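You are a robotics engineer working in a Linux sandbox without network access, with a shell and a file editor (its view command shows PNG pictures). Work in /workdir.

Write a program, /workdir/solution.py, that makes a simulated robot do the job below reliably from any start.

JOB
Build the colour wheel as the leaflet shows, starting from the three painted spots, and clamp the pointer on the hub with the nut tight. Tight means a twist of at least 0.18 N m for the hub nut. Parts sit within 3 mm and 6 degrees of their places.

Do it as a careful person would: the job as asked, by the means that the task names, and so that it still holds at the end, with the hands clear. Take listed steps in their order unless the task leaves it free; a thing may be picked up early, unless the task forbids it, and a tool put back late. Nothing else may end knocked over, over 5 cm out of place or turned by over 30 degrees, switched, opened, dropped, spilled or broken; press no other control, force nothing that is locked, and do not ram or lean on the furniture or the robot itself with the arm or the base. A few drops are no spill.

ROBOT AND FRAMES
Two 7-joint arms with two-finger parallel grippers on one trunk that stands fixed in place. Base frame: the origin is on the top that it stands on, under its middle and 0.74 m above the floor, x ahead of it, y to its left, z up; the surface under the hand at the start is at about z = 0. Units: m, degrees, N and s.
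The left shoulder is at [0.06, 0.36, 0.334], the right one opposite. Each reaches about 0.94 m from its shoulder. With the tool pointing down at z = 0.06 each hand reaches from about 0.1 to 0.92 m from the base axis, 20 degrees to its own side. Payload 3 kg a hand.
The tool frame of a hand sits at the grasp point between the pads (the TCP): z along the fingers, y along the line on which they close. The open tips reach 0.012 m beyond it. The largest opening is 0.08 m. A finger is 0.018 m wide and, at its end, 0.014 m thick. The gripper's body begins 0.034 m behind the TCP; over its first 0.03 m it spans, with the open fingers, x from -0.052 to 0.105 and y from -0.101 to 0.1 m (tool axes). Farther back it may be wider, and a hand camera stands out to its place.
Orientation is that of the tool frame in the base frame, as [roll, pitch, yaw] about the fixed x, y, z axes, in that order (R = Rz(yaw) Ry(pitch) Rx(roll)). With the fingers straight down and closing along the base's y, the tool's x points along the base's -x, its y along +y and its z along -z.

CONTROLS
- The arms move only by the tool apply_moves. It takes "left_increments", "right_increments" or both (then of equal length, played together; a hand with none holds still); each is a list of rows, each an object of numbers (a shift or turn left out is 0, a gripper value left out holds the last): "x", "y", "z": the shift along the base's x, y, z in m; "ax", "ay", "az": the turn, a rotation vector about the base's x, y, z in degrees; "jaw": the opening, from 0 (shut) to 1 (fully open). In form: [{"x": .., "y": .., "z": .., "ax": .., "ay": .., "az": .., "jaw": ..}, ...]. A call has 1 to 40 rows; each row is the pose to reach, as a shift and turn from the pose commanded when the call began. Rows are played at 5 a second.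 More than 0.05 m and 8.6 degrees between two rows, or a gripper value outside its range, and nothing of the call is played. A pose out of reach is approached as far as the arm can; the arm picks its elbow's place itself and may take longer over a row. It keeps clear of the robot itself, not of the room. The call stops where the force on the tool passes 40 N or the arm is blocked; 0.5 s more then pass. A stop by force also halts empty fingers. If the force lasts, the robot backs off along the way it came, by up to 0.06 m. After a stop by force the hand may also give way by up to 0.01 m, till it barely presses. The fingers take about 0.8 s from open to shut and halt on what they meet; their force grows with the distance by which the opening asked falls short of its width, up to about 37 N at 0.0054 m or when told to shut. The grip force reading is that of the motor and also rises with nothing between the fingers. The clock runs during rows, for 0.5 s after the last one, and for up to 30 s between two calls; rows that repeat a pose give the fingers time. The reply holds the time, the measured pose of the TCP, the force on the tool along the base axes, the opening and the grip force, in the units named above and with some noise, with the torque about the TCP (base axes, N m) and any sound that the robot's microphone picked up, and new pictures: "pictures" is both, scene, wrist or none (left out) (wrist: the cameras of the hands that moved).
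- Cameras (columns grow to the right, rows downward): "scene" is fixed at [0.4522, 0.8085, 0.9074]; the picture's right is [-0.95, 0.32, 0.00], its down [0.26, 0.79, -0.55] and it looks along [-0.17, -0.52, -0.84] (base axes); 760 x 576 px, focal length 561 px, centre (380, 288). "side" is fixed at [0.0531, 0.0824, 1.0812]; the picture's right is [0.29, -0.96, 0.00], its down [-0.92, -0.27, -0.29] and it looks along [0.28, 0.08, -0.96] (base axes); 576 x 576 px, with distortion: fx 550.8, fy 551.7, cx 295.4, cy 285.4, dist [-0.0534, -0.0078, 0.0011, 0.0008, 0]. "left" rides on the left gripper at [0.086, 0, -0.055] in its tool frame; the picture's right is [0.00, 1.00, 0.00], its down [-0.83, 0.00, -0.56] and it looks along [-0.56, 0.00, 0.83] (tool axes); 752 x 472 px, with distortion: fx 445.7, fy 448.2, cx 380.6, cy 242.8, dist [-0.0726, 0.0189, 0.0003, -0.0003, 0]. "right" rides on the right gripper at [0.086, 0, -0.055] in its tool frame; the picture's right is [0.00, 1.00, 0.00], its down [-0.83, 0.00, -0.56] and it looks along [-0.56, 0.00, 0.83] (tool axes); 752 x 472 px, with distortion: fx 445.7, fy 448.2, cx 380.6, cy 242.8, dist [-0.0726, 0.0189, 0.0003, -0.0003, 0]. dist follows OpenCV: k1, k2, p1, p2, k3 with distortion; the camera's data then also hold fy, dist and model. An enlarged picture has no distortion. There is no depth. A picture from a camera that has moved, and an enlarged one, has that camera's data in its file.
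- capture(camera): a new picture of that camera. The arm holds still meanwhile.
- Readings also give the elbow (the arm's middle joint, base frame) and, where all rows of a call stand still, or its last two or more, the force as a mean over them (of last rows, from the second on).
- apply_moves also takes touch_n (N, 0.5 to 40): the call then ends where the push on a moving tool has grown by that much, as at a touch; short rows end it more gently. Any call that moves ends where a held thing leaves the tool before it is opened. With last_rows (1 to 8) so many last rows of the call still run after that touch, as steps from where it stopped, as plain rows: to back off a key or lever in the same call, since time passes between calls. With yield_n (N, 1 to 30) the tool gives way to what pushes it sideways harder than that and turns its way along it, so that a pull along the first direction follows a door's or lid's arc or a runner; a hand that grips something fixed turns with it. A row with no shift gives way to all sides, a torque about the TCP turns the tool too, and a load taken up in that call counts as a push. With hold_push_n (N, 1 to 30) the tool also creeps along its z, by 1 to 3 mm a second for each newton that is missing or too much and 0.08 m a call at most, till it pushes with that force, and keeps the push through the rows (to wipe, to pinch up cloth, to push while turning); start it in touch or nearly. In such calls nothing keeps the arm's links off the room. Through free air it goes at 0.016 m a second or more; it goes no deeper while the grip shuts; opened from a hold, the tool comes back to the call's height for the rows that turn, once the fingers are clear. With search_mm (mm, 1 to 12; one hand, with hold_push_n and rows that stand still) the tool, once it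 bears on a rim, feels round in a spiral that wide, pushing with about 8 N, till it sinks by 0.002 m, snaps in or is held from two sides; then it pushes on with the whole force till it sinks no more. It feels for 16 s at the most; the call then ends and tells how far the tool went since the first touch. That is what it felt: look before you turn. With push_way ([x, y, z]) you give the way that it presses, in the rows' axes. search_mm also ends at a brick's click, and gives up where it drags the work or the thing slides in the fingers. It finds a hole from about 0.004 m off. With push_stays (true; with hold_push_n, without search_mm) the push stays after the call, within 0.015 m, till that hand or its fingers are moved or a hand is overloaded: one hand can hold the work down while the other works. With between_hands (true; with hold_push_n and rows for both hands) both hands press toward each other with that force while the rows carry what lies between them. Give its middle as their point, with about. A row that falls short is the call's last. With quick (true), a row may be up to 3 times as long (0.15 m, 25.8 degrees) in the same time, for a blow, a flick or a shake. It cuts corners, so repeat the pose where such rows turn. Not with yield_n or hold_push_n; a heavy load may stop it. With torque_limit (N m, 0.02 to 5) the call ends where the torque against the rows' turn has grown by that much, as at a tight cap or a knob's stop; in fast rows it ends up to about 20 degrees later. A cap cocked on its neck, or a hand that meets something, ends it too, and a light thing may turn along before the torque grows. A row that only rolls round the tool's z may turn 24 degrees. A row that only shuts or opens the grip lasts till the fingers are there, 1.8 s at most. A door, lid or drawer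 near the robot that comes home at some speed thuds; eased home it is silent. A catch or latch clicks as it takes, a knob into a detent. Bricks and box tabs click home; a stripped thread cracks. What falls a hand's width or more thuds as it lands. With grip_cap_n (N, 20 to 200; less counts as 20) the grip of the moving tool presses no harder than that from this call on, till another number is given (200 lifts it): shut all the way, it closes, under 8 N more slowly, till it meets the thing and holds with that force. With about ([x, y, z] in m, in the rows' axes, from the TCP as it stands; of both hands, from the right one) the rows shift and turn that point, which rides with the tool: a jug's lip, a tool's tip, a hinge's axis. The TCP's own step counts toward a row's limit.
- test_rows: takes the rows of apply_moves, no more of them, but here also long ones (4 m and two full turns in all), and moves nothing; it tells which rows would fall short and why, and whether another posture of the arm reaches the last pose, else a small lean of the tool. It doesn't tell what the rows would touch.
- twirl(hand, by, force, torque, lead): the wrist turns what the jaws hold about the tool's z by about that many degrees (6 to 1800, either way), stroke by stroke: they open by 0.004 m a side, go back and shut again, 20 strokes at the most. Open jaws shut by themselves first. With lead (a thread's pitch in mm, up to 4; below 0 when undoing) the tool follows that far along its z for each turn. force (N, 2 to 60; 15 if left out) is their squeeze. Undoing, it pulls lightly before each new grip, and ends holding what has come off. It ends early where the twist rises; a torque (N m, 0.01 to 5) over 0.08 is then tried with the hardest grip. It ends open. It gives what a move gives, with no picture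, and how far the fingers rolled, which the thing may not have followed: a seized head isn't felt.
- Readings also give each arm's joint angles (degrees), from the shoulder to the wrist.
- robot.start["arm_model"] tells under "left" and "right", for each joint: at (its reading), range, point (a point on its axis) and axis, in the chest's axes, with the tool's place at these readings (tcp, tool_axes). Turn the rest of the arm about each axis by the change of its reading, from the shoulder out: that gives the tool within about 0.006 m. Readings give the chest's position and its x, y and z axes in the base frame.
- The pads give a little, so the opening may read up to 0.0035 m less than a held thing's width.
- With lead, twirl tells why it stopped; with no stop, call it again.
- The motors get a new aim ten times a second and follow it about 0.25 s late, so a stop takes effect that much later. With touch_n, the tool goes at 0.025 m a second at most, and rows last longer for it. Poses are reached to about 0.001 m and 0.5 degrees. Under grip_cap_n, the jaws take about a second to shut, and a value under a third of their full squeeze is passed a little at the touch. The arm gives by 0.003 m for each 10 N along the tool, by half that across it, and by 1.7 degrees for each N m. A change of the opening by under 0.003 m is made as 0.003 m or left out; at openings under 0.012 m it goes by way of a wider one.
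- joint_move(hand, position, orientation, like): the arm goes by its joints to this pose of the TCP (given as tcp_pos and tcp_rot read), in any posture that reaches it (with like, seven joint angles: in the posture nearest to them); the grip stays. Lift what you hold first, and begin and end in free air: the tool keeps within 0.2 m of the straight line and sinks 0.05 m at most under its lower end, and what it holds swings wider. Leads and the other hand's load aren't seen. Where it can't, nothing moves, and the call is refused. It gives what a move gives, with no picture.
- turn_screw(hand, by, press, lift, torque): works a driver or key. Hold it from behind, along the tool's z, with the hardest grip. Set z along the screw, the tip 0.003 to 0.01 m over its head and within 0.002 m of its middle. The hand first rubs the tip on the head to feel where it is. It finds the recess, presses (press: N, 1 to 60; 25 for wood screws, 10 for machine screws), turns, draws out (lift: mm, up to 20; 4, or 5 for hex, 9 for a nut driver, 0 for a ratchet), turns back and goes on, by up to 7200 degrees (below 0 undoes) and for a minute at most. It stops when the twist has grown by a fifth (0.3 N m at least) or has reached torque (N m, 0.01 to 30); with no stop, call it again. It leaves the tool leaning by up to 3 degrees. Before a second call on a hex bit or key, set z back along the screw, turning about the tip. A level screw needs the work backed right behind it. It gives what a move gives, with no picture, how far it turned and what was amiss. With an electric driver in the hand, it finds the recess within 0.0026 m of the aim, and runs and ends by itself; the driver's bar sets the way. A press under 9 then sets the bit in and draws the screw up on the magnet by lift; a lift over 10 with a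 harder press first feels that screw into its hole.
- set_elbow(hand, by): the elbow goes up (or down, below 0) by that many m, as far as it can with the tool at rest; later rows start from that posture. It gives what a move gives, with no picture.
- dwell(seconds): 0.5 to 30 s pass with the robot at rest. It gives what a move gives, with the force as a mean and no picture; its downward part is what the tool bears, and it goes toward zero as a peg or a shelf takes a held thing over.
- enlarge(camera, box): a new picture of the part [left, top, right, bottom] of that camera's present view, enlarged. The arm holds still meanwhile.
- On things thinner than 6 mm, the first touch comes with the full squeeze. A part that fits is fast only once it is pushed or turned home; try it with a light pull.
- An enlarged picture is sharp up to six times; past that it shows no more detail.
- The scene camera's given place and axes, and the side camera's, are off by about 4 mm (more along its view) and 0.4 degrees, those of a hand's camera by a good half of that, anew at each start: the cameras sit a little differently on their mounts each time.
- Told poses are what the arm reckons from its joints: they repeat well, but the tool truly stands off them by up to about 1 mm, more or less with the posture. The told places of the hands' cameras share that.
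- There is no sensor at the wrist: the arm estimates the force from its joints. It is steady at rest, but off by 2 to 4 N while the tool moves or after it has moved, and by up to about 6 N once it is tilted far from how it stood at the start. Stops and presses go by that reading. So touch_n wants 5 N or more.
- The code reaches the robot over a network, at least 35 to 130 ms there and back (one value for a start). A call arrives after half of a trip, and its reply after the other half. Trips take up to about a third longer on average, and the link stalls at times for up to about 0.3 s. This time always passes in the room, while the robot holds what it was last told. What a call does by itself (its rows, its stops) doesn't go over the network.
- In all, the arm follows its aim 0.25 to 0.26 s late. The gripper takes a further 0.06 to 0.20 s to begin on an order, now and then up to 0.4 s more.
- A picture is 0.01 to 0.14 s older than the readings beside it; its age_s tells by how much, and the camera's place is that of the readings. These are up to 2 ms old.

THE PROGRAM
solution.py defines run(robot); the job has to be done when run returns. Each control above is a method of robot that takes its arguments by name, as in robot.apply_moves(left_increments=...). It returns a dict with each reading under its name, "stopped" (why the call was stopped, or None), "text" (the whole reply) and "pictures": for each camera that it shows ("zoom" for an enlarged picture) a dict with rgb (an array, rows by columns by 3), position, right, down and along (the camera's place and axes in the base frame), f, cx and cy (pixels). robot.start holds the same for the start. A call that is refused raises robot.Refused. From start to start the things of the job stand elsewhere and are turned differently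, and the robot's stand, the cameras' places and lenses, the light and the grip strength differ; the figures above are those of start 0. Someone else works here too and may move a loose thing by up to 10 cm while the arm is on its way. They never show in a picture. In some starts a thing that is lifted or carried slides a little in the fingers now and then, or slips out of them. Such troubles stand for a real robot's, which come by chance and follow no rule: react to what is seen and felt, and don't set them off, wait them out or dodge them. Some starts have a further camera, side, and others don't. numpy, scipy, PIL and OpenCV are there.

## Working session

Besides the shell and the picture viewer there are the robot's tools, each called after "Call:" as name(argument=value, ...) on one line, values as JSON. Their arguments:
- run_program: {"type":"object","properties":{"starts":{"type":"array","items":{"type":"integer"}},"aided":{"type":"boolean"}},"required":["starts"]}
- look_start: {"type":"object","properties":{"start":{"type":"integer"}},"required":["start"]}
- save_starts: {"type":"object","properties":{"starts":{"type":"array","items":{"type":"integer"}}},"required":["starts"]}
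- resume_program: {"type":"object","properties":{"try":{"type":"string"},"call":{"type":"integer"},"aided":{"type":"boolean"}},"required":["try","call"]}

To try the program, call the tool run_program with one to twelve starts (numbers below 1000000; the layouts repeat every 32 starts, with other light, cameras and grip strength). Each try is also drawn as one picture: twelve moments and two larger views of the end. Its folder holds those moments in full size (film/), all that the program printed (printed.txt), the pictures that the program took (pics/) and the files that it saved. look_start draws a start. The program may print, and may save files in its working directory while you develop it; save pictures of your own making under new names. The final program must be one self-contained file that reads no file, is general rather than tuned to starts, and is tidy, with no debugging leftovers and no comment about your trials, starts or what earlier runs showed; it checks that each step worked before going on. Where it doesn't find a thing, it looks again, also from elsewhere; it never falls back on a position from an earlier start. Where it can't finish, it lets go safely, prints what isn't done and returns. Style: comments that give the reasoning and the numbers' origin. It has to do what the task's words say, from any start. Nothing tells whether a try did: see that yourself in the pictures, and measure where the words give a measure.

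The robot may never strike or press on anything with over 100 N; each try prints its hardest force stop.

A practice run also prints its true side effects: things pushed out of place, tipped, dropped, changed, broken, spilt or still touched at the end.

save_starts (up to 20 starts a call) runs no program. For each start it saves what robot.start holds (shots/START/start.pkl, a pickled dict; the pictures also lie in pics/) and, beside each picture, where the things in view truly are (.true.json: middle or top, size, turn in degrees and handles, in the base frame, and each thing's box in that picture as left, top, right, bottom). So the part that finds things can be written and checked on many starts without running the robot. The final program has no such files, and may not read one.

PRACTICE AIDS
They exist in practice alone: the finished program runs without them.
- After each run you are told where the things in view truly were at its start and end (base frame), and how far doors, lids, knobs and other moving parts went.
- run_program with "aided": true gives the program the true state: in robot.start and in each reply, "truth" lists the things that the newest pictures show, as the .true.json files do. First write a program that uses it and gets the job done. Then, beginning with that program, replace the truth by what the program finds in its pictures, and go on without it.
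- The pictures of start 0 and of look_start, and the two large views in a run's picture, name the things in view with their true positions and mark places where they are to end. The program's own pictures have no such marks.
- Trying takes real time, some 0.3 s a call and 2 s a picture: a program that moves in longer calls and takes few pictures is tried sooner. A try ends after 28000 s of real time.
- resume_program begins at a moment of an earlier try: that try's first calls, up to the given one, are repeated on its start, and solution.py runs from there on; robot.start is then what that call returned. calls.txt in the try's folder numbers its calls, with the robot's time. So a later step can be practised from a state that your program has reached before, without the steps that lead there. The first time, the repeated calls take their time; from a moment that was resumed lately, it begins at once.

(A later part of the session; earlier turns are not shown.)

```bash
cd /workdir && sed -n 290,560p src/80_job.py; cat dev/tail.py dev/x1.py
```

```text
            if fast or arm.stopped:
                break
        self.note("stroke", None, jaw=tuple(seen), fast=fast, off=(arm.pose - tool)[:3, 3] * 1e3, force=arm.force, q=arm.q)
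        arm.set_jaw(width + JAW_PLAY)
        return fast

    def tighten(self):
        """Run the nut down its thread in half turns, and go on in small steps till it stands fast."""
        grip, self.handled = GRIPS[NUT][0], "nut"
        tools = [self.disc @ self.places["nut"] @ spin(yaw) @ grip.tool for yaw in range(0, 360, 30)]
        # The wrist needs room for half a turn, and for lining up with the nut's flats.
        plans = [(0, approach(tool) + [tool @ spin(roll) for roll in range(-15, 196, 30)]) for tool in tools]
        arms = sorted(self.arms, key=lambda arm: abs(np.linalg.norm(self.disc[:3, 3] - arm.chain.shoulder) - 0.6))
        arm = next((arm for arm in arms if self.go(arm, plans) is not None), None)
        if arm is None:
            raise Stuck("no hand can turn the nut")
        arm.set_jaw(grip.width + JAW_PLAY)
        view = arm.look()
        self.follow_disc(view, 0.002)
        goal = self.disc @ self.places["nut"]
        pose, quality = max((fit_part(view, NUT, raised(goal, height) @ spin(yaw),
                                      (0.0005, 0.0005, 0.002, 0.5, 0.5, 5), 0.003, view.unhidden())
                             for height in (0, 0.0035, 0.007) for yaw in (0, 10, 20)), key=lambda fit: fit[1])
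        self.note("nut", view, pose=pose, q=quality, goal=goal)
        if quality < 0.8:
            del self.seated["nut"]
            raise Setback("the nut is not on the stud")
        tool = goal @ spin(heading(pose) - heading(goal)) @ grip.tool
        tool = tool @ spin(NUT.period * round(wrap(heading(tool) - heading(arm.pose)) / NUT.period))
        left = pose[2, 3] - goal[2, 3]
        # The picture gives the height to 0.5 mm; the last loop allows for three more turns.
        while left > PITCH / 2 + 0.0005:
            self.stroke(arm, raised(tool, left), [180])
            left -= PITCH / 2
        self.tight = any(self.stroke(arm, raised(tool, max(left - k * PITCH / 4, 0)), [9] * 10) for k in range(12))
        arm.rise()
        view = arm.look()
        self.follow_disc(view, 0.002)
        if not (self.tight and self.sits(view, "nut", True)):
            self.tight = False
            raise Setback("the nut does not come tight on the pointer")

    def set_down(self, arm):
        """Put the held part on the table, if possible so that it can go from there to its place."""
        name, room = self.handled, self.room(arm)
        wanted = self.seatable(name, self.disc)
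        poses = (pose for pose in self.free_spots(name)
                 if descent_cost(arm, room, pose @ self.grip.tool, self.grip.width + JAW_PLAY) is not None)
        poses = list(itertools.islice(poses, 40))
        handy = (pose for pose in poses
                 if (self.plan(name, pose) if wanted else next(self.picks(name, pose), None)))
        for pose in itertools.chain(itertools.islice(handy, 3), poses[:3]):
            tool = pose @ self.grip.tool
            if self.go(arm, [(0, approach(tool))]) is not None:
                break
        else:
            raise Setback(f"there is no place to put the {name} down")
        known = dict(self.loose)
        self.notice([arm.look()])
        self.loose.pop(name, None)
        if any(distance(known[other], self.loose[other]) > 0.01 for other in known):
            return  # someone has moved a part, maybe to this very spot
        arm.slide(raised(tool, 0.02))
        left = arm.lower(tool, 0.006)  # beside the mat the table is 4 mm lower
        self.note("put", None, name=name, pose=pose, left=left * 1e3)
        self.loose[name] = raised(pose, left + 0.002)
        self.let_go(arm, JAW_PLAY)

    def turn_disc(self, angle):
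        """Turn the disc on its mat, by the six-sided rib round the hub."""
        width = 2 * RINGS[TINT][1] + RIB
        ways = []
        for arm, k in itertools.product(self.arms, range(6)):
            grip = spin(30 + 60 * k) @ frame((FLOOR + TIP) * Z) @ DOWN
            hover = raised(self.disc @ grip, 0.001 - FLOOR)
            if descent_cost(arm, self.room(arm), hover, width + JAW_PLAY) is not None:
                poses = approach(hover) + [hover @ spin(-a) for a in np.linspace(0, angle, 10)]
                ways += [(cost + 15 * (arm is not self.busy), arm, grip, poses)
                         for cost, _ in arm.postures(self.room(arm), poses)[:1]]
        for _, arm, grip, poses in sorted(ways, key=lambda way: way[0]):
            if self.go(arm, [(0, poses)]) is not None:
                break
        else:
            raise Stuck("no hand gets at the disc to turn it")
        self.handled = None
        arm.set_jaw(width + JAW_PLAY)
        self.follow_disc(arm.look())
        arm.slide(raised(self.disc @ grip, 0.012))
        left = arm.lower(self.disc @ grip, 0.002)
        self.note("rib", None, left=left * 1e3, angle=angle)
        if left > 0.002:
            raise Setback("the fingers did not get down beside the rib")
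        arm.slide(raised(arm.pose, 0.0012))
        arm.set_jaw(0)
        self.note("rib shut", None, d=(arm.opening - width) * 1e3)
        before = arm.pose
        if abs(arm.opening - width) < 0.005:
            arm.play(arm.rows(frame(before[:3, 3]) @ spin(angle) @ frame(rot=before[:3, :3])))
        self.disc = self.disc @ spin(wrap(heading(arm.pose) - heading(before)))
        self.note("turned", None, d=(arm.opening - width) * 1e3, by=wrap(heading(arm.pose) - heading(before)))
        arm.set_jaw(width + JAW_PLAY)
        arm.rise()
        self.follow_disc(arm.look(), 0.002)

    def best_turn(self, names, headings):
        """The turn to one of these headings that brings most of these parts' places into reach.

        A place counts fully only if it stays in reach 10 degrees to either side.
        """
        headings = np.r_[headings[0] - 10, headings, headings[-1] + 10]
        angles = wrap(headings + self.home - heading(self.disc))
        reach = np.array([[self.seatable(name, self.disc @ spin(a)) for name in names] for a in angles])
        score = reach[1:-1].sum(1) + (reach[:-2] & reach[1:-1] & reach[2:]).sum(1) - np.abs(headings[1:-1]) / 200
        self.note("turns", None, score=score, angles=angles)
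        return angles[1 + score.argmax()]

    # ---- the course of the work

    def advance(self, names):
        """Do the next thing that brings one of these parts nearer to its place."""
        arm = self.busy
        if arm and arm.load is not None:
            fit = self.handled in names and self.grip.firm
            seats = fit and self.seats(self.handled, arm, self.grip, self.disc, self.room(arm))
            return self.seat(arm, seats) if seats else self.set_down(arm)
        for name in PARTS.keys() - self.loose.keys() - self.seated.keys():
            return self.hunt(name)
        if strays := [name for name, pose in self.loose.items() if self.on_disc(pose) and name not in names]:
            return self.make_way(strays)
        # The tints will cover the rib that the disc is turned by, so it goes back before them.
        late = SHAPES[names[0]] is not HUE
        headings = np.arange(-20, 21, 10) if late else np.arange(-120, 121, 10)
        if late and abs(wrap(heading(self.disc) - self.home)) > 25:
            return self.turn_disc(self.best_turn(names, headings))
        ready = [name for name in names if self.seatable(name, self.disc)]
        if not ready:
            return self.turn_disc(self.best_turn(names, headings))
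        for name in ready:
            if plan := self.plan(name, self.loose[name]):
                return self.pick(name, *plan[1:])
        self.make_way(ready)

    def lift(self, name):
        """Take a part with any grip that fits, to put it down elsewhere. False if none does."""
        way = next(self.picks(name, self.loose[name], False), None)
        if way:
            self.pick(name, *way[1:])
        return way is not None

    def make_way(self, names):
        """None of these parts can go straight to its place: shift one, or a neighbour of it."""
        if any(self.lift(name) for name in names):
            return
        for name, other in itertools.product(names, self.loose):
            if (distance(self.loose[name], self.loose[other]) < 0.12
                    and next(self.picks(name, self.loose[name], False, [other]), None) and self.lift(other)):
                return
        for name in names:
            for shift, others in self.drags(name):
                if self.lift(others[0]) if others else self.drag(name, shift):
                    return
        self.handled = names[0]
        raise Setback(f"no hand gets at the {names[0]}")

    def inspect(self, names):
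        """Check seated parts from above; a doubtful one gets a look from two more sides."""
        arm, doubtful = self.busy or self.arms[0], list(names)
        for yaws in ((90, 60, 120), (0, 180, 330, 210), (270, 240, 300)):
            point = np.mean([(self.disc @ self.seated[name])[:3, 3] for name in doubtful], 0)
            if view := self.look_at(arm, point, 0.3 if len(doubtful) > 1 else 0.2, yaws):
                self.follow_disc(view, 0.002)
                doubtful = [name for name in doubtful if not self.sits(view, name)]
            if not doubtful:
                return
        self.reject(doubtful)

    def reject(self, names):
        """Count parts as loose again that were found out of their places."""
        clamped = "nut" in self.seated
        # Unless it is clamped, the pointer comes off again, to let the hand get at the tiles.
        for name in names + ["pointer"] * (not clamped):
            if name in self.seated:
                self.loose[name] = self.disc @ self.seated.pop(name)
        if clamped and not self.seated.keys() >= {"pointer", "nut"}:
            raise Stuck("the pointer is clamped out of its place")
        self.handled = names[0]
        raise Setback(f"the {self.handled} is not in its place")

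    def take_stock(self):
        """After a setback: get clear, then find the disc and the part in question again."""
        arm = self.busy or self.arms[0]
        last = self.loose.get(self.handled, arm.pose)[:3, 3]
        if arm.pose[2, 3] < CARRY + 0.03:
            arm.rise()
        self.find_disc(arm)
        if arm.load is None and self.handled and self.handled not in self.seated:
            self.hunt(self.handled, last)

    def attempt(self, action, *arguments):
        """Do an action; after a setback take stock and do it anew, as long as the work gets on."""
        for tries in itertools.count():
            self.idle = self.idle + 1 if len(self.seated) <= self.most else 0
            self.most = max(self.most, len(self.seated))
            try:
                if self.idle > PATIENCE:
                    raise Stuck(self.trouble)
                if tries:
                    self.take_stock()
                return action(*arguments)
            except Setback as setback:
                self.trouble = str(setback)
                self.note("SETBACK", None, why=str(setback))

    def build(self):
        for arm in self.arms:
            # The hands may start close to the leaflet, which leans away: back and up is free.
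            x, y, z = arm.pose[:3, 3]
            arm.play(arm.rows(frame((min(x, 0.44), y, max(z, 0.36)), arm.pose[:3, :3])))
            arm.rest = arm.q
        self.park(self.arms[1])
        self.attempt(self.survey)
        self.home = heading(self.disc)
        self.go_on()

    def go_on(self):
        for count in range(1, len(STEPS) + 1):
            while self.attempt(self.work_on, STEPS[:count]):
                pass

    def work_on(self, steps):
        """One action on the first unfinished step; once none is left, a check of all. False if done."""
        self.note("state", None)
        for step in steps:
            if names := [name for name in step if name not in self.seated]:
                self.advance(names)
                return True
        if "nut" in self.seated and not self.tight:
            self.tighten()
            return True
        self.inspect(self.seated)
        return False

    def wind_up(self):
        """Lay down what is still held, at worst straight below the hand, and get the hand clear."""
        if (arm := self.busy) is None:
            return
        with suppress(Setback):
            if arm.load is not None:
                self.set_down(arm)
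        with suppress(Setback):
            if arm.load is not None:
                arm.lower(raised(arm.pose, -arm.pose[2, 3]))
                self.let_go(arm, JAW_PLAY)
        with suppress(Setback):
            if arm.pose[2, 3] < CARRY + 0.03:
                arm.rise()
            self.park(arm)


def run(robot):
    job = Job(robot)
    try:
        job.build()
        print("The wheel is built and the nut is tight.")
    except (Stuck, Setback, robot.Refused) as trouble:
        undone = [name for name in PARTS if name not in job.seated or name == "nut" and not job.tight]
        print(f"Stopped: {trouble}. Not done:", ", ".join(undone))
    job.wind_up()


# ---- development only
import pickle, time, traceback, os, copy
np.set_printoptions(precision=2, suppress=True, linewidth=200)
LOG, NOTES, STATE, STATES = [], open('notes.txt', 'w'), {}, {}
def fmt(v):
    if isinstance(v, np.ndarray) and v.shape == (4, 4):
        return f'({v[0,3]*1e3:.1f},{v[1,3]*1e3:.1f},{v[2,3]*1e3:.1f} h{heading(v):.1f} s{slant(v):.1f})'
    if isinstance(v, np.ndarray): return '[' + ' '.join(f'{x:.2f}' if abs(x) < 10 else f'{x:.0f}' for x in v) + ']'
    if isinstance(v, float): return f'{v:.2f}'
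    if isinstance(v, tuple): return '(' + ','.join(fmt(x) for x in v) + ')'
    return str(v)
def snapshot(job):
    d = {k: copy.deepcopy(getattr(job, k)) for k in ('disc', 'leaflet', 'places', 'loose', 'seated', 'home', 'handled', 'tight', 'most', 'idle')}
    d['grip'] = job.grip and dict(vars(job.grip)); d['busy'] = job.busy and job.busy.side
    d['arms'] = [{k: getattr(a, k) for k in ('mount', 'white', 'load', 'rest', 'q', 'pose', 'opening')} for a in job.arms]
    return d
def restore(job, d):
    for k, v in d.items():
        if k == 'arms':
            for a, s in zip(job.arms, v):
                for kk in ('mount', 'white', 'load', 'rest'): setattr(a, kk, s[kk])
        elif k == 'grip': job.grip = v and Grip(**v)
        elif k == 'busy': job.busy = next((a for a in job.arms if a.side == v), None)
        else: setattr(job, k, v)
def note(self, what, view=None, **k):
    extra = ''
    if what == 'state': STATES[STATE.get('n', 0)] = snapshot(self)
    if k.get('pose') is not None and 'name' in k and STATE.get('truth'):
        n = k['name'].replace('-', ' '); sh = PARTS[k['name']][0]
        for t in STATE['truth']:
            if t['name'] in (n + ' hue tile', n + ' tint tile', n, 'wheel ' + n):
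                extra = f" TRUE err {fmt((place(k['pose'], -sh.thickness / 2 * Z) - t['centre']) * 1e3)} yaw {wrap(heading(k['pose']) - t['yaw'] - 90, min(sh.period,360)):.1f} tilt {t['tilt']}"
    NOTES.write(f"{STATE.get('n',0)} {STATE.get('clock',0):.0f}s c{time.process_time():.0f} {what} " + ' '.join(f'{a}={fmt(b)}' for a, b in k.items()) + extra + '\n'); NOTES.flush()
    if view is not None and hasattr(view, 'entry'): view.entry.setdefault('notes', []).append((what, k))
Scene.note = Arm.note = note
_read, _init = Arm.read, View.__init__
def read(self, reply):
    STATE['clock'] = reply['clock']; STATE['grip'] = max(STATE.get('grip', 0), reply[self.side + '_grip_force'])
    if reply.get('truth'): STATE['truth'] = reply['truth']
    if reply['stopped']: note(None, 'stopped', why=reply['stopped'])
    for line in reply['text'].split('\n'):
        if 'sound' in line or 'heard' in line: note(None, 'SOUND', line=line)
    return _read(self, reply)
def init(self, arm, picture):
    _init(self, arm, picture); job = STATE.get('job')
    pic = {k: v for k, v in picture.items() if k != 'rgb'} | {'png': cv2.imencode('.png', picture['rgb'], [cv2.IMWRITE_PNG_COMPRESSION, 1])[1]}
    self.entry = dict(tag=str(STATE.get('n')), side=arm.side, pose=arm.pose, opening=arm.opening, q=arm.q, truth=STATE.get('truth'), pic=pic, state=snapshot(job))
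    LOG.append(self.entry)
Arm.read, View.__init__ = read, init
class Counted:
    def __init__(s, r): s._r = r
    def __getattr__(s, k):
        f = getattr(s._r, k)
        if k in ('start', 'Refused'): return f
        def g(**a):
            out = f(**a)
            STATE['n'] = STATE.get('n', 0) + 1
            return out
        return g
def run(robot):
    t = time.time(); job = STATE['job'] = Job(Counted(robot))
    pickle.dump({k: v for k, v in robot.start.items() if k != 'pictures'}, open('start.pkl', 'wb'))
    try:
        if robot.start['clock'] > 0:
            folder, call = open('/workdir/dev/resume.txt').read().split()
            restore(job, pickle.load(open(f'/workdir/runs/{folder}/states.pkl', 'rb'))[int(call)]); STATE['n'] = int(call)
            resume(job)
        else:
            work(job)
    except (Stuck, Setback) as e:
        print('STUCK', e, [n for n in PARTS if n not in job.seated])
    except Exception:
        traceback.print_exc(limit=-2)
    try:
        job.wind_up()
    finally:
        pickle.dump(LOG, open('log.pkl', 'wb')); pickle.dump(STATES, open('states.pkl', 'wb'))
        print('real', round(time.time() - t), 'cpu', round(time.process_time()), 'pictures', len(LOG), 'seated', len(job.seated), 'tight', job.tight, 'grip', STATE.get('grip'))
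def work(job): job.build()
def resume(job): job.go_on()
def go_on(self):
    for count in (5, 6):
        while self.attempt(self.work_on, STEPS[4:count]):
            pass
Job.go_on = go_on
```

```bash
cd /workdir && cat src/70_scene.py src/60_grips.py
```

```text
# ---------------------------------------------------------------------------- what lies where

# The leaflet's steps. The hues run round the disc in the order of PARTS, from yellow by way of
# red to blue, and each tint lies inside the hue that it is made from.
STEPS = (("yellow", "red", "blue"), ("orange", "violet", "green"),
         ("yellow-orange", "red-orange", "red-violet", "blue-violet", "blue-green", "yellow-green"),
         ("primrose", "peach", "rose", "lilac", "sky", "mint"), ("pointer",), ("nut",))
RIB_HEIGHT = 0.0174  # of the ribs' tops above the table: mat, disc and rib together
RESTS = 0.008        # height of the two rests that the pointer is laid out on
# What a part may lie on, as heights above the mat: the mat, a pocket, the ribs, seated tiles.
LEVELS = (0.0, FLOOR - MAT, -MAT, FLOOR - MAT + HUE.thickness)


def places(sense):
    """Each part's pose in the disc's frame; sense is 1 where red lies anticlockwise of yellow."""
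    found = {"pointer": frame((BOSS[1] + POINTER.thickness) * Z),
             "nut": frame((BOSS[1] + POINTER.thickness + NUT.thickness) * Z)}
    for shape, (sides, inner, outer) in RINGS.items():
        for k, name in enumerate(name for name in PARTS if SHAPES[name] is shape):
            found[name] = (spin(sense * k * 360 / sides)
                           @ frame(((inner + outer) / 2, 0, FLOOR + shape.thickness)))
    return found


def colour_miss(name, colour):
    """How unlike a part's colour a measured chroma is; up to about 3 for the part itself."""
    _, hue, saturation = PARTS[name]
    if saturation == 0:
        return abs(colour) / 0.1
    turned = wrap(np.degrees(np.angle(colour)) - hue)
    # Glare washes a colour out but keeps its hue.
    faded = np.log((abs(colour) + 0.02) / (saturation + 0.02))
    return np.hypot(turned / (2 + 1 / saturation), faded / 0.22)


def camera_over(point, height, yaw, tip):
    """The tool pose from which the camera sees a point; at tip = 34 the tool is upright."""
    return frame(point) @ spin(yaw) @ spin(-tip, X) @ frame(height * Z) @ spin(180, X) @ inv(CAMERA)


class Scene:
    """What is known of the table, and the looking that keeps it up to date."""

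    def __init__(self, robot):
        self.robot = robot
        self.arms = [Arm(robot, "left"), Arm(robot, "right")]
        self.busy = None     # the arm that is away from its resting place
        self.disc = None     # the disc's pose
        self.leaflet = None  # the leaflet's pose
        self.places = {}     # name: pose in the disc's frame where the part belongs
        self.loose = {}      # name: pose where it was last seen
        self.seated = {}     # name: pose in the disc's frame where it was put

    def note(self, *a, **k):
        pass

    # ---- the room

    def room(self, arm, without=(), disc=None):
        """The obstacles for one arm. Till they are measured, leaflet and parts get a wide berth."""
        other = self.arms[arm is self.arms[0]]
        disc = self.disc if disc is None else disc
        room = MAST + FENCE + [arm.column] + other.as_obstacles()
        if self.leaflet is None:
            sheet = np.r_[lattice([0.45], (-2, 2), [0]), lattice([0.6], (-2, 2), [0.3])]
        else:
            sheet = place(self.leaflet, lattice([0], np.array([-0.5, 0.5]) * LEAFLET[0], (0, LEAFLET[1])))
        back = sheet[:, 0].max() + 0.03  # the wall stands just behind the leaflet
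        room += [Solid(np.r_[sheet, sheet * (0, 1, 1) + back * X, sheet * (0, 1, 0) + back * X], 0.005),
                 Solid(lattice((back, 2), (-2, 2), (-1, 2)))]
        if disc is None:
            return room + [Solid(lattice((-2, 2), (-2, 2), (-1, 0.06)))]
        room.append(Solid(lattice((-2, 2), (-2, 2), (-1, disc[2, 3] + MAT))))
        for radius, top in ((DISC_RADIUS, 0), BOSS, STUD):
            room.append(Solid(place(disc, np.r_[ring(radius, 24) + top * Z, ring(radius, 24) + MAT * Z])))
        parts = {**self.loose, **{name: disc @ pose for name, pose in self.seated.items()}}
        return room + [Solid(place(pose, SHAPES[name].corners))
                       for name, pose in parts.items() if name not in without]

    def go(self, arm, plans):
        """Move one arm, after sending the other to rest. Returns the index of the plan taken."""
        if self.busy not in (None, arm):
            self.park(self.busy)
        self.busy = arm
        return arm.travel(self.room(arm), plans)

    def park(self, arm):
        """Rest an arm, raised and turned away from the work."""
        base, room = arm.chain.shoulder * (1, 1, 0), self.room(arm)
        poses = [frame(base) @ spin(away * np.sign(base[1])) @ frame((0.36, 0, 0.34)) @ DOWN
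                 for away in range(70, 0, -15)]
        gaps = hand_clearance(room, poses, hand_points(FULL_JAW))
        if arm.travel(room, [(30 * k, [pose]) for k, pose in enumerate(poses) if gaps[k] > 0.015]) is None:
            raise Setback(f"the {arm.side} arm finds no way to its resting place")
        arm.rest, self.busy = arm.q, None

    def look_at(self, arm, point, height, yaws=range(0, 360, 30), tips=(0, 17, 34)):
        """A picture of a point from the handiest of several sides, or None if none is in reach."""
        tips = tips if arm.load is None else (34,)
        plans = [(tips.index(tip) * 20, [camera_over(point, height, yaw, tip)])
                 for yaw in yaws for tip in tips]
        return None if self.go(arm, plans) is None else arm.look()

    # ---- the disc

    def covers(self, view, without=None):
        """The bodies that may hide the wheel in a view: the hub, its parts, and the hand's load."""
        bodies = [] if view.arm.load is None else [place(view.tool, view.arm.load)]
        if without == "nut":
            return bodies
        bodies += [place(self.disc, np.r_[ring(radius, 8) + top * Z, ring(radius, 8)])
                   for radius, top in (BOSS, STUD)[without == "pointer":]]
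        return bodies + [place(self.disc @ pose, SHAPES[name].corners) for name, pose in self.seated.items()
                         if SHAPES[name] not in RINGS and name != without]

    def match_disc(self, view, disc, reach):
        """Matches of the ribs that are still to be seen, and of the tiles seated between them."""
        covers = self.covers(view)
        tiles = [(SHAPES[name], pose) for name, pose in self.seated.items() if SHAPES[name] in RINGS]
        bodies = [place(disc @ pose, shape.corners) for shape, pose in tiles]
        found = [match_ribs(view, disc, reach, view.unhidden(covers + bodies))]
        unhidden = view.unhidden(covers)
        for shape, pose in tiles:
            edges = match_edges(view, shape, disc @ pose, reach, unhidden, False)
            found.append(replace(edges, points=place(pose, edges.points)))
        return Matches(view, *(np.concatenate([getattr(m, key) for m in found])
                               for key in ("points", "pixels", "normals")),
                       sum(m.sought for m in found), np.concatenate([m.telling for m in found]))

    def fit_disc(self, view, guess, slack=0.001):
        """The disc's pose as this view shows it, or None where it is not near the guess."""
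        step = np.zeros(6)
        for reach in (3 * slack, 2 * slack, 0.0012, 0.0008):
            found = self.match_disc(view, guess @ screw(step), reach)
            if len(found.points) < 25:
                self.note("disc few", view, n=len(found.points))
                return None
            step = solve(lambda s: found.misses(guess @ screw(s)),
                         (slack, slack, slack / 2, 0.1, 0.1, 400 * slack), step)
        pose = guess @ screw(step)
        # Seated tiles lie up to 0.6 mm off the middle of their pockets.
        allowed = 1 + 0.0006 / view.pixel_size(pose[:3, 3]) * (found.points[:, 2] > 0.001)
        quality = found.confirmed(pose, allowed)
        self.note("disc", view, n=found.sought, q=quality, step=step * [1e3, 1e3, 1e3, 1, 1, 1])
        return pose if quality > 0.6 else None

    def follow_disc(self, view, slack=0.001):
        """Take the disc's pose from the newest view, which shares the arm's present error."""
        pose = self.fit_disc(view, frame((*self.disc[:2, 3], RIB_HEIGHT)) @ spin(heading(self.disc)), slack)
        if pose is None:
            raise Setback("the disc is not where it was")
        self.disc = pose

    def search_disc(self, view):
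        """Find the disc anew in a view. The three primaries tell its turn: their spots or tiles."""
        for guess in search(view, RIB_POINTS, RIB_ACROSS, 60, RIB_HEIGHT, 0.1)[:3]:
            options = []
            for sense, k in itertools.product((-1, 1), range(6)):
                disc, layout = guess @ spin(60 * k), self.places or places(sense)
                misses = []
                for name in STEPS[0]:
                    spot = disc @ layout[name] @ frame((0 if name in self.seated else -HUE.thickness) * Z)
                    points = place(spot, ring(0.015 if name in self.seated else 0.005, 12))
                    if view.shows(points, view.unhidden()).all():
                        colour = np.median(view.sample(view.project(points)[:, None]), (0, 1))
                        misses.append(abs(view.tone(colour) - 0.7 * np.exp(1j * np.radians(PARTS[name][1]))))
                if len(misses) >= 2:
                    options.append((np.mean(misses), disc, layout))
            miss, disc, layout = min(options, key=lambda option: option[0], default=(1, None, None))
            before, self.disc = self.disc, disc
            self.disc = self.fit_disc(view, disc, 0.003) if miss < 0.35 else None
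            if self.disc is not None:
                self.places = layout
                return True
            self.disc = before
        return False

    def find_disc(self, arm):
        """Look for the disc where it was, then all over the table in front of the robot."""
        spots = [] if self.disc is None else [(self.disc[:3, 3], 0.33)]
        for point, height in spots + [((0.33, y, 0), 0.45) for y in (0.25, 0, 0.5, -0.25)]:
            view = self.look_at(arm, point, height)
            if view and self.search_disc(view):
                return view
        raise Setback("the disc is not to be seen")

    def calibrate(self, arm):
        """Find how the camera really sits on the hand, and its white, from views of the disc.

        Views from all sides separate the camera's sideways offset from the disc's place, and
        views at two slants do so for the offset along the tool.
        """
        views = [self.look_at(arm, self.disc[:3, 3], height, range(yaw - 30, yaw + 31, 15), tips)
                 for yaw, height, tips in ((90, 0.3, (0, 17)), (0, 0.2, (34, 17)), (270, 0.24, (0, 17, 34)),
                                           (180, 0.2, (34, 17)), (90, 0.17, (34,)))]
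        views = [view for view in views if view]
        poses = [self.fit_disc(view, self.disc, 0.003) for view in views]
        found = [self.match_disc(v, pose, 0.001) for v, pose in zip(views, poses) if pose is not None]
        if len(found) < max(len(views) - 1, 3):
            raise Setback(f"the {arm.side} camera gets too few good views of the disc")
        level = frame((*self.disc[:2, 3], RIB_HEIGHT)) @ spin(heading(self.disc))
        # Unknowns: the disc, the mount, and for each view the arm's own error of about 0.3 mm.
        x = solve(lambda x: np.concatenate([
            m.misses(frame(x[12 + 3 * k:15 + 3 * k]) @ level @ screw(x[:6]), m.view.told @ screw(x[6:12]))
            for k, m in enumerate(found)]),
            [0.005, 0.005, 0.0004, 0.05, 0.05, 1, 0.003, 0.003, 0.005] + [0.3] * 3 + [0.0003] * 3 * len(found),
            noise=0.3)
        self.disc, arm.mount = level @ screw(x[:6]), x[6:12]
        self.note("mount", None, n=len(found), mount=arm.mount * [1e3, 1e3, 1e3, 1, 1, 1], disc=unscrew(self.disc) * [1e3, 1e3, 1e3, 1, 1, 1])
        grey = np.concatenate([m.view.sample(m.pixels[:, None])[:, 0] for m in found])
        arm.white = np.median(grey[grey.max(1) < 245], 0)

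    def sits(self, view, name, close=False):
        """Whether a view shows a part in its place; its height shows only from close by."""
        shape, goal = SHAPES[name], self.disc @ self.seated[name]
        play, twist = (0.001, 2) if shape in RINGS else (0.0004, 15 if shape is NUT else 4)
        rise, tip = (0.002, 3 if shape in RINGS else 1) if close else (0.0002, 0.1)
        pose, quality = fit_part(view, shape, goal, (play, play, rise, tip, tip, twist), 0.003,
                                 view.unhidden(self.covers(view, name)), False)
        off = inv(goal) @ pose
        lift = (place(off, shape.top) - shape.top)[:, 2].max()
        self.note("check", view, name=name, q=quality, pose=pose, lift=lift * 1e3, d=unscrew(off) * [1e3, 1e3, 1e3, 1, 1, 1], close=close)
        # A tile that has caught on a rib has a corner 4 mm too high.
        return (quality > 0.6 and lift < 0.0028 and np.linalg.norm(off[:2, 3]) < 0.0025
                and (shape is NUT or abs(heading(off)) < 5))

    # ---- the loose parts

    def resting(self, shape):
        """The height of a part's top as it lies on the mat."""
        return self.disc[2, 3] + MAT + shape.thickness

    def on_disc(self, pose):
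        return np.linalg.norm((pose - self.disc)[:2, 3]) < DISC_RADIUS

    def notice(self, views, levels=(None,), names=PARTS):
        """Look for the parts in some views and record where they lie. Returns the names found.

        Where no levels are given, the parts are taken to lie on the mat, the pointer on its rests.
        """
        seen = []
        shapes = [shape for shape in GRIPS if any(SHAPES[name] is shape for name in set(names) - set(self.seated))]
        for view, shape, level in itertools.product(views, shapes, levels):
            unhidden = view.unhidden()
            level = RESTS * (shape is POINTER) if level is None else level
            kin = [name for name in PARTS if SHAPES[name] is shape]
            for guess in search(view, shape.edge, shape.outward, shape.period,
                                self.resting(shape) + level, 0.35)[:40]:
                colour = view.colour(shape, guess, unhidden)
                tone = view.tone(colour)
                if (min(colour_miss(name, tone) for name in kin) > 4
                        or shape is POINTER and colour.max() > 0.7 * view.arm.white.max()
                        or shape is NUT and self.on_mark(guess)):
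                    continue
                roll = 1 if shape is POINTER else 4  # the pointer is too narrow to show its roll
                sunk = self.on_disc(guess) and level < -MAT - 0.002
                pose, quality = fit_part(view, shape, guess, (0.003, 0.003, 0.002, roll, 4, 5), 0.004,
                                         unhidden, not sunk)
                floor = self.disc[2, 3] + FLOOR if self.on_disc(pose) else 0
                pose = raised(pose, max(floor - place(pose, shape.corners)[:, 2].min(), 0))
                share = view.shows(place(pose, shape.edge), unhidden).mean()
                if quality > 0.82 and share > 0.7:
                    seen.append((quality + 0.2 * share, shape, pose, tone))
        distinct = []
        for item in sorted(seen, key=lambda item: -item[0]):
            if all(np.linalg.norm((item[2] - other[2])[:2, 3]) > 0.02 for other in distinct):
                distinct.append(item)
        # Each name goes to one thing only; nearness to its last place settles close colours.
        known = {**self.loose, **{name: self.disc @ pose for name, pose in self.seated.items()}}
        cost = np.array([[colour_miss(name, tone) - 2 * (name in known and distance(known[name], pose) < 0.02)
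                          if SHAPES[name] is shape else 99 for name in PARTS]
                         for _, shape, pose, tone in distinct]).reshape(-1, len(PARTS))
        found = []
        for i, j in zip(*linear_sum_assignment(np.minimum(cost, 5))):
            name = list(PARTS)[j]
            if cost[i, j] < 4 and name not in self.seated:
                self.loose[name] = distinct[i][2]
                found.append(name)
                self.note("part", None, name=name, pose=distinct[i][2], cost=cost[i, j], q=distinct[i][0], tone=(np.degrees(np.angle(distinct[i][3])), abs(distinct[i][3])))
        return found

    def on_mark(self, pose):
        """The boss and the painted spots are as round and as wide as the nut."""
        marks = [self.disc] + [self.disc @ self.places[name] for name in STEPS[0]]
        return any(np.linalg.norm((pose - mark)[:2, 3]) < 0.01 for mark in marks)

    def hunt(self, name, last=None):
        """Look for a part from above: round where it was last, then over the whole table."""
        spots = [self.disc[:3, 3] + (x, y, 0) for y in (0.3, 0, -0.3, 0.5, -0.5) for x in (-0.1, 0.08)]
        if last is not None:
            last = np.r_[last[:2], self.disc[2, 3]]
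            spots = [last] + sorted(spots, key=lambda spot: np.linalg.norm(spot - last))
        self.loose.pop(name, None)
        for spot in spots:
            nearer = sorted(self.arms, key=lambda arm: abs(np.linalg.norm(spot - arm.chain.shoulder) - 0.6))
            view = self.look_at(nearer[0], spot, 0.3) or self.look_at(nearer[1], spot, 0.3)
            if view and (name in self.notice([view]) or name in self.notice([view], LEVELS, [name])):
                return
        raise Setback(f"the {name} is not to be found")

    def survey(self):
        """Find the disc, calibrate both cameras on it, and find the leaflet and the parts."""
        views = [self.find_disc(self.arms[0])]
        for arm, side in zip(self.arms, (1, -1)):
            self.calibrate(arm)
            if self.leaflet is None:
                views.append(self.look_at(arm, self.disc[:3, 3] + 0.2 * X, 0.42, (90, 75, 105), (34, 17)))
                self.leaflet = find_leaflet([view for view in views if view], self.disc)
                self.note("leaflet", None, pose=self.leaflet)
            views += [self.look_at(arm, self.disc[:3, 3] + (x, side * 0.3, 0), 0.36, (90, 270))
                      for x in (0.06, -0.08)]
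        self.notice([view for view in views if view])


# ---------------------------------------------------------------------------- grips

@dataclass(eq=False)
class Grip:
    tool: np.ndarray  # the tool's pose in the part's frame
    width: float
    cost: float
    firm: bool        # on two parallel faces, near the middle: good enough to fit the part with


def list_grips(shape, depth, shifts, leans):
    """Grips on every pair of sides that face each other well enough, the best first.

    The hand may shift along the sides and lean about the line on which the fingers close.
    depth is how far the finger tips go down the sides for a firm grip.
    """
    ends = np.stack([shape.top, np.roll(shape.top, -1, 0)], 1)
    normals = unit(np.cross(ends[:, 1] - ends[:, 0], Z))
    rim = np.linspace(ends[:, 0], ends[:, 1], 60).reshape(-1, 3)
    grips = []
    for i, j in itertools.permutations(range(len(ends)), 2):
        wedge = np.degrees(np.arccos(np.clip(-normals[i] @ normals[j], -1, 1)))
        if wedge > (31 if shape is HUE else 1):  # the pads' friction holds a hue by its slanted sides
            continue
        closing = unit(normals[i] - normals[j])
        sideways = np.cross(Z, closing)
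        low, high = np.sort(ends[[i, j]] @ sideways, 1).T
        for shift, lean in itertools.product(shifts, leans):
            # On a wedge only one edge of each pad bears, and it must be well on the side.
            if (min(shift - low.max(), high.min() - shift) < (0.002 if wedge < 1 else 0.014)
                    or wedge > 1 and abs(lean) > 10):
                continue
            firm = wedge < 1 and abs(shift) < 0.013
            reach = rim[np.abs(rim @ sideways - shift) <= 0.009] @ closing
            height = TIP * np.cos(np.radians(lean)) + 0.009 * abs(np.sin(np.radians(lean)))
            height -= depth if firm else shape.thickness - 0.003
            middle = shift * sideways + (reach.min() + reach.max()) / 2 * closing + height * Z
            tool = frame(middle, np.array([sideways, closing, -Z]).T) @ spin(lean, Y)
            grips.append(Grip(tool, np.ptp(reach), 3 * wedge + 4000 * abs(shift) + 3 * abs(lean), firm))
    return sorted(grips, key=lambda grip: grip.cost)


# A seated tile stands 8.8 mm above the ribs, so the tips may go 7 mm down its sides. On a tint
# they go less far, or the thick part of the inner finger would meet the stud.
SHIFTS, LEANS = np.arange(-5, 6) * 0.006, (0, -10, 10, -20, 20)
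GRIPS = {HUE: list_grips(HUE, 0.0065, SHIFTS, LEANS), TINT: list_grips(TINT, 0.0055, SHIFTS, LEANS),
         POINTER: list_grips(POINTER, 0.007, [0], LEANS), NUT: list_grips(NUT, 0.008, [0], LEANS)}
```

```bash
cd /workdir && cat src/50_view.py | sed -n 1,275p; ls runs | tail -12
```

```text
# ---------------------------------------------------------------------------- pictures

FAINT = 0.04  # a weaker change of colour from pixel to pixel, as a share, may be mere grain


class View:
    """One picture of a hand camera."""

    def __init__(self, arm, picture):
        self.arm, self.tool = arm, arm.pose
        axes = np.array([picture[key] for key in ("right", "down", "along")], float).T
        self.told = frame(picture["position"], Rotation.from_matrix(axes).as_matrix())
        self.focal = np.array([picture["f"], picture.get("fy", picture["f"])], float)
        self.centre = np.array([picture["cx"], picture["cy"]], float)
        self.lens = np.array(picture.get("dist", np.zeros(5)), float)
        self.rgb = picture["rgb"].astype(np.float32)
        self.size = np.array(self.rgb.shape[1::-1])
        self.fingers = [place(self.tool, finger) for finger in fingers(arm.opening + 0.001)]

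    @property
    def pose(self):
        return self.told @ screw(self.arm.mount)

    def project(self, points, pose=None):
        local = place(inv(self.pose if pose is None else pose), points)
        x, y = np.moveaxis(local[..., :2] / np.maximum(local[..., 2:], 1e-3), -1, 0)
        k1, k2, p1, p2, k3 = self.lens
        r = np.minimum(x * x + y * y, 1.6)  # the lens model folds back far outside the picture
        gain = 1 + r * (k1 + r * (k2 + r * k3))
        bent = [x * gain + 2 * p1 * x * y + p2 * (r + 2 * x * x),
                y * gain + 2 * p2 * x * y + p1 * (r + 2 * y * y)]
        return np.clip(np.stack(bent, -1) * self.focal + self.centre, -1e4, 1e4)

    def ground(self, pixels, height):
        """Where the rays through some pixels meet a level plane."""
        flat = (np.array(pixels, float).reshape(-1, 1, 2) - self.centre) / self.focal
        flat = cv2.undistortPoints(flat, np.eye(3), self.lens).reshape(-1, 2)
        rays, eye = np.c_[flat, np.ones(len(flat))] @ self.pose[:3, :3].T, self.pose[:3, 3]
        return eye + rays * (height - eye[2]) / np.minimum(rays[:, 2:], -1e-3)

    def sample(self, pixels, image=None):
        image = self.rgb if image is None else image
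        grid = pixels.reshape(len(pixels), -1, 2).astype(np.float32)
        return cv2.remap(image, grid, None, cv2.INTER_LINEAR).reshape(pixels.shape[:-1] + image.shape[2:])

    def outline(self, corners):
        """A mask of the pixels that a convex body covers."""
        hull = cv2.convexHull(np.round(self.project(corners)).astype(np.int32))
        return cv2.fillConvexPoly(np.zeros(self.rgb.shape[:2], np.uint8), hull, 1)

    def unhidden(self, bodies=()):
        """A mask that is 1 off the picture's border, the fingers and the given bodies."""
        hidden = np.pad(np.zeros(self.size[::-1] - 2, np.uint8), 1, constant_values=1)
        for corners in [*self.fingers, *bodies]:
            hidden |= self.outline(corners)
        return 1.0 - cv2.dilate(hidden, np.ones((7, 7))).astype(np.float32)

    def shows(self, points, unhidden):
        return self.sample(self.project(points)[:, None], unhidden)[:, 0] > 0.99

    def colour(self, shape, pose, unhidden):
        """The colour of a part's top, taken near its edge, where there is no lettering."""
        points = place(pose, shape.edge - 0.003 * shape.outward)
        points = points[self.shows(points, unhidden)]
        return np.median(self.sample(self.project(points)[:, None]), (0, 1)) if len(points) else np.zeros(3)

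    def tone(self, rgb):
        """A colour as a complex number, freed of the camera's cast: hue as angle, saturation as length."""
        rgb = rgb / self.arm.white * self.arm.white.mean()
        return rgb @ np.exp(2j * np.pi / 3 * np.arange(3)) / (rgb.max(-1) + 1)

    def slopes(self, points, across, along, reach, unhidden):
        """Colour slopes on short lines that cross an edge at the given points.

        Returns the points' pixels, the lines' directions, the offsets along them (pixels),
        the slopes (points x offsets x colours; zero where hidden) and the colours themselves.
        """
        pixels = self.project(points)
        tangent = unit(self.project(points + 1e-3 * along) - pixels)
        normal = tangent[:, ::-1] * (1, -1)
        normal *= np.sign(dot(normal, self.project(points + 1e-3 * across) - pixels))[:, None]
        offsets = np.arange(-int(2 * reach) - 8, int(2 * reach) + 9) / 2
        grid = (pixels[:, None, None] + offsets[:, None, None] * normal[:, None, None]
                + np.linspace(-2, 2, 5)[:, None] * tangent[:, None, None])
        colours = self.sample(grid).mean(2)
        slopes = ndimage.gaussian_filter1d(colours, 1.6, 1, order=1) * 2
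        return pixels, normal, offsets, slopes * self.sample(grid[:, :, 2], unhidden)[..., None], colours

    def pixel_size(self, point):
        return np.linalg.norm(point - self.told[:3, 3]) / self.focal[0]


def peaks(strength, weight, offsets, reach):
    """In each row the peak within reach that the weights favour: its offset and its own strength."""
    before, top, after = strength[:, :-2], strength[:, 1:-1], strength[:, 2:]
    score = np.where((top >= before) & (top > after), (strength * weight)[:, 1:-1], 0)
    score *= np.abs(offsets[1:-1]) <= reach
    exact = offsets[1:-1] + 0.25 * (after - before) / np.maximum(2 * top - before - after, 1e-9)
    best = np.arange(len(score)), score.argmax(1)
    return exact[best], np.where(score[best] > 0.05 * top[best], top[best], 0)


@dataclass
class Matches:
    """Model points whose edges were found in a picture, at these pixels, along these normals."""
    view: View
    points: np.ndarray
    pixels: np.ndarray
    normals: np.ndarray
    sought: int           # how many telling points should have been visible
    telling: np.ndarray   # which of the points found are of that kind

    @classmethod
    def none(cls, view):
        return cls(view, np.zeros((0, 3)), np.zeros((0, 2)), np.zeros((0, 2)), 0, np.zeros(0, bool))

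    def confirmed(self, pose, tolerance):
        """The share of the model that was found within so many pixels of its place.

        Where a side's lower edge is lost in the shadow, its top edge makes up for two thirds.
        """
        good = np.abs(self.misses(pose)) < tolerance
        either = min(len(np.unique(self.points[good, :2], axis=0)), self.sought)
        return (np.sum(good & self.telling) + 2 * either) / (3 * max(self.sought, 1))

    def misses(self, pose, camera=None):
        return dot(self.view.project(place(pose, self.points), camera) - self.pixels, self.normals)


def match_ribs(view, disc, reach, unhidden):
    """A rib's top is a light band between two shadows: a rise and a fall one rib width apart."""
    points, across = place(disc, RIB_POINTS), RIB_ACROSS @ disc[:3, :3].T
    flanks = [points - across * RIB / 2, points + across * RIB / 2]
    visible = view.shows(flanks[0], unhidden) & view.shows(flanks[1], unhidden)
    if not visible.any():
        return Matches.none(view)
    reach = max(reach / view.pixel_size(disc[:3, 3]), 1.5)
    strength = []
    for flank, sign in zip(flanks, (1, -1)):
        _, normals, offsets, slopes, colours = view.slopes(
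            flank[visible], across[visible], np.cross(disc[:3, 2], across[visible]), reach, unhidden)
        strength.append(np.maximum(sign * slopes.mean(2) / (colours.mean((1, 2))[:, None] + 8), 0))
    offset, score = peaks(np.sqrt(strength[0] * strength[1]), 1.0, offsets, reach)
    found = score > 0.012
    pixels = view.project(points[visible]) + offset[:, None] * normals
    return Matches(view, RIB_POINTS[visible][found], pixels[found], normals[found], visible.sum(), found[found])


def solve(misses, spread, start=None, noise=0.5):
    """Robust least squares, each unknown held near zero by its spread.

    misses(unknowns) gives distances in pixels, which scatter by noise; larger ones count less.
    """
    spread = np.array(spread, float)
    x = np.zeros(len(spread)) if start is None else start / spread
    for scale in (4, 2, 1, 1):
        miss = misses(x * spread) / noise
        slope = np.stack([(misses((x + 0.01 * e) * spread) / noise - miss) / 0.01
                          for e in np.eye(len(x))], 1)
        weighted = slope.T / (1 + (miss / (2 * scale)) ** 2)
        x = x - np.linalg.solve(weighted @ slope + np.eye(len(x)), weighted @ miss + x)
    return x * spread


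def match_edges(view, shape, pose, reach, unhidden, with_foot=True):
    """Find a part's top edges, and the lower edges of the sides that face the camera.

    Only the outline is telling: the edge between the top and a side is often too faint to see.
    """
    facing = dot(shape.outward, place(inv(pose), view.pose[:3, 3]) - shape.edge) > 0.02
    facing &= with_foot
    points = np.r_[shape.edge, shape.foot[facing]]
    outward = np.r_[shape.outward, shape.outward[facing]] @ pose[:3, :3].T
    telling = np.r_[~facing, facing[facing]]
    visible = view.shows(place(pose, points), unhidden)
    if not visible.any():
        return Matches.none(view)
    points, outward, telling = points[visible], outward[visible], telling[visible]
    reach = max(reach / view.pixel_size(pose[:3, 3]), 1.5)
    pixels, normals, offsets, slopes, colours = view.slopes(
        place(pose, points), outward, np.cross(pose[:3, 2], outward), reach, unhidden)
    strength = np.linalg.norm(slopes, axis=2) / (colours.max((1, 2))[:, None] + 10)
    # A top edge has the top's colour just inside it; a lower edge has a darker side there.
    top, inside = view.colour(shape, pose, unhidden), np.roll(colours, 5, 1)
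    like = np.exp(-(np.linalg.norm(inside - top, axis=2) / (top.max() + 10) / 0.3) ** 2)
    weight = np.where(points[:, 2:] > -0.001, 0.15 + 0.85 * like, 1 - 0.7 * like)
    if shape is not POINTER:  # in light and shade alike, some of the part's hue is left
        weight *= np.clip(2.5 * (view.tone(inside) / (view.tone(top) + 1e-6)).real - 0.25, 0, 1)
    offset, raw = peaks(strength, weight * np.exp(-0.5 * (offsets / reach) ** 2), offsets, reach)
    found = raw > FAINT
    pixels = pixels + offset[:, None] * normals
    return Matches(view, points[found], pixels[found], normals[found], telling.sum(), telling[found])


def search(view, edge, across, period, height, least):
    """Level poses at which the model's edges lie on edges of the picture; the best come first.

    The picture is redrawn as seen from above. Edge directions are compared as doubled angles,
    so it does not matter which side of an edge is the lighter one.
    """
    step, radius = 0.0015, np.linalg.norm(edge, axis=1).max()
    middle = view.ground(view.centre, height)[0]
    count = int(min(1.1 * np.linalg.norm(middle - view.pose[:3, 3]), 0.4) / step)
    span = np.arange(-count, count + 1) * step
    pixels = view.project(middle + lattice(span, span, [0]).reshape(len(span), len(span), 3))
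    above = view.sample(pixels, cv2.GaussianBlur(view.rgb, (0, 0), 0.4 * step / view.pixel_size(middle)))
    dx, dy = np.gradient(above, axis=(0, 1))
    doubled = ((dx + 1j * dy) ** 2).sum(2) / (above.max(2) + 10) ** 2
    doubled *= view.sample(pixels, view.unhidden()) / (np.abs(doubled) + 0.004)
    field = cv2.GaussianBlur(np.dstack([doubled.real, doubled.imag]).astype(np.float32), (0, 0), 0.8)
    half = int(radius / step) + 2
    field = np.pad(field, ((half, half), (half, half), (0, 0)))
    yaws = np.linspace(0, period, int(np.radians(period) * radius / 0.0035) + 1, endpoint=False)
    best, best_yaw = np.zeros((2, len(span), len(span)), np.float32)
    for yaw in yaws:
        template = np.zeros((2 * half + 1, 2 * half + 1, 2), np.float32)
        cells = np.round(place(spin(yaw), edge)[:, :2] / step).astype(int) + half
        angle = 2 * (np.arctan2(across[:, 1], across[:, 0]) + np.radians(yaw))
        np.add.at(template, tuple(cells.T), np.c_[np.cos(angle), np.sin(angle)] / len(edge))
        score = cv2.matchTemplate(field, template, cv2.TM_CCORR)
        best_yaw[score > best] = yaw
        best = np.maximum(best, score)
    spots = np.argwhere((best == ndimage.maximum_filter(best, 7)) & (best > least))
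    return [frame(middle + (span[i], span[j], 0)) @ spin(best_yaw[i, j])
            for i, j in sorted(spots, key=lambda spot: -best[tuple(spot)])]


def fit_part(view, shape, guess, spread, reach, unhidden, with_foot=True):
    """Refine a part's pose; also gives the share of its visible edges that the picture confirms."""
    # From close by, it is the rounding of the edges that limits the fit, not the pixels.
    step, noise = np.zeros(6), max(0.5, 0.00025 / view.pixel_size(guess[:3, 3]))
    for share in (1, 0.5, 0.25):
        found = match_edges(view, shape, guess @ screw(step), share * reach, unhidden, with_foot)
        if len(found.points) < 10:
            return guess, 0.0
        step = solve(lambda s: found.misses(guess @ screw(s)), spread, step, noise)
    pose = guess @ screw(step)
    return pose, found.confirmed(pose, 2 * noise)


def find_leaflet(views, disc):
    """The pose of the leaning sheet, or None: origin mid-way along its lower edge, z up the sheet.

    Its white margin is lighter than the table and the mat. The lower edge gives distance and
    turn, then the two side edges give the sideways place and the lean.
    """
    masks = [view.unhidden() for view in views]
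    lights = [np.log(cv2.blur(view.rgb.min(2), (3, 3)) + 8) for view in views]

    def best(poses, inner, outer):
        poses = np.array(poses)
        total = count = 0
        for view, mask, light in zip(views, masks, lights):
            a, b = (view.project(p @ poses[:, :3, :3].transpose(0, 2, 1) + poses[:, None, :3, 3])
                    for p in (inner, outer))
            seen = view.sample(a, mask) * view.sample(b, mask) > 0.99
            total = total + (seen * np.clip(view.sample(a, light) - view.sample(b, light), -0.6, 0.6)).sum(1)
            count = count + seen.sum(1)
        score = total / (count + 5)
        return poses[score > score.max() - 0.01].mean(0), score.max()

    along, up = np.linspace(-0.18, 0.18, 25), np.linspace(0.01, 0.12, 12)
    foot, first = best([frame((disc[0, 3] + x, disc[1, 3], disc[2, 3] + MAT)) @ spin(yaw)
                        for x in np.arange(DISC_RADIUS, 0.35, 0.002) for yaw in np.arange(-15, 15.1, 0.5)],
                       lattice([0.002], along, [0.003]), lattice([-0.003], along, [0]))
    half = LEAFLET[0] / 2
    pose, second = best([foot @ frame(y * Y) @ spin(lean, Y)
                         for y in np.arange(-0.15, 0.15, 0.002) for lean in range(10, 46)],
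                        lattice([0], (0.003 - half, half - 0.003), up),
                        lattice([0], (-0.003 - half, half + 0.003), up))
    return screw(unscrew(pose)) if min(first, second) > 0.15 else None


027_start1
027_start10
027_start13
028_start1
029_start1
030_start10
031_start1
031_start10
032_start10
033_start1
033_start20
033_start8
```

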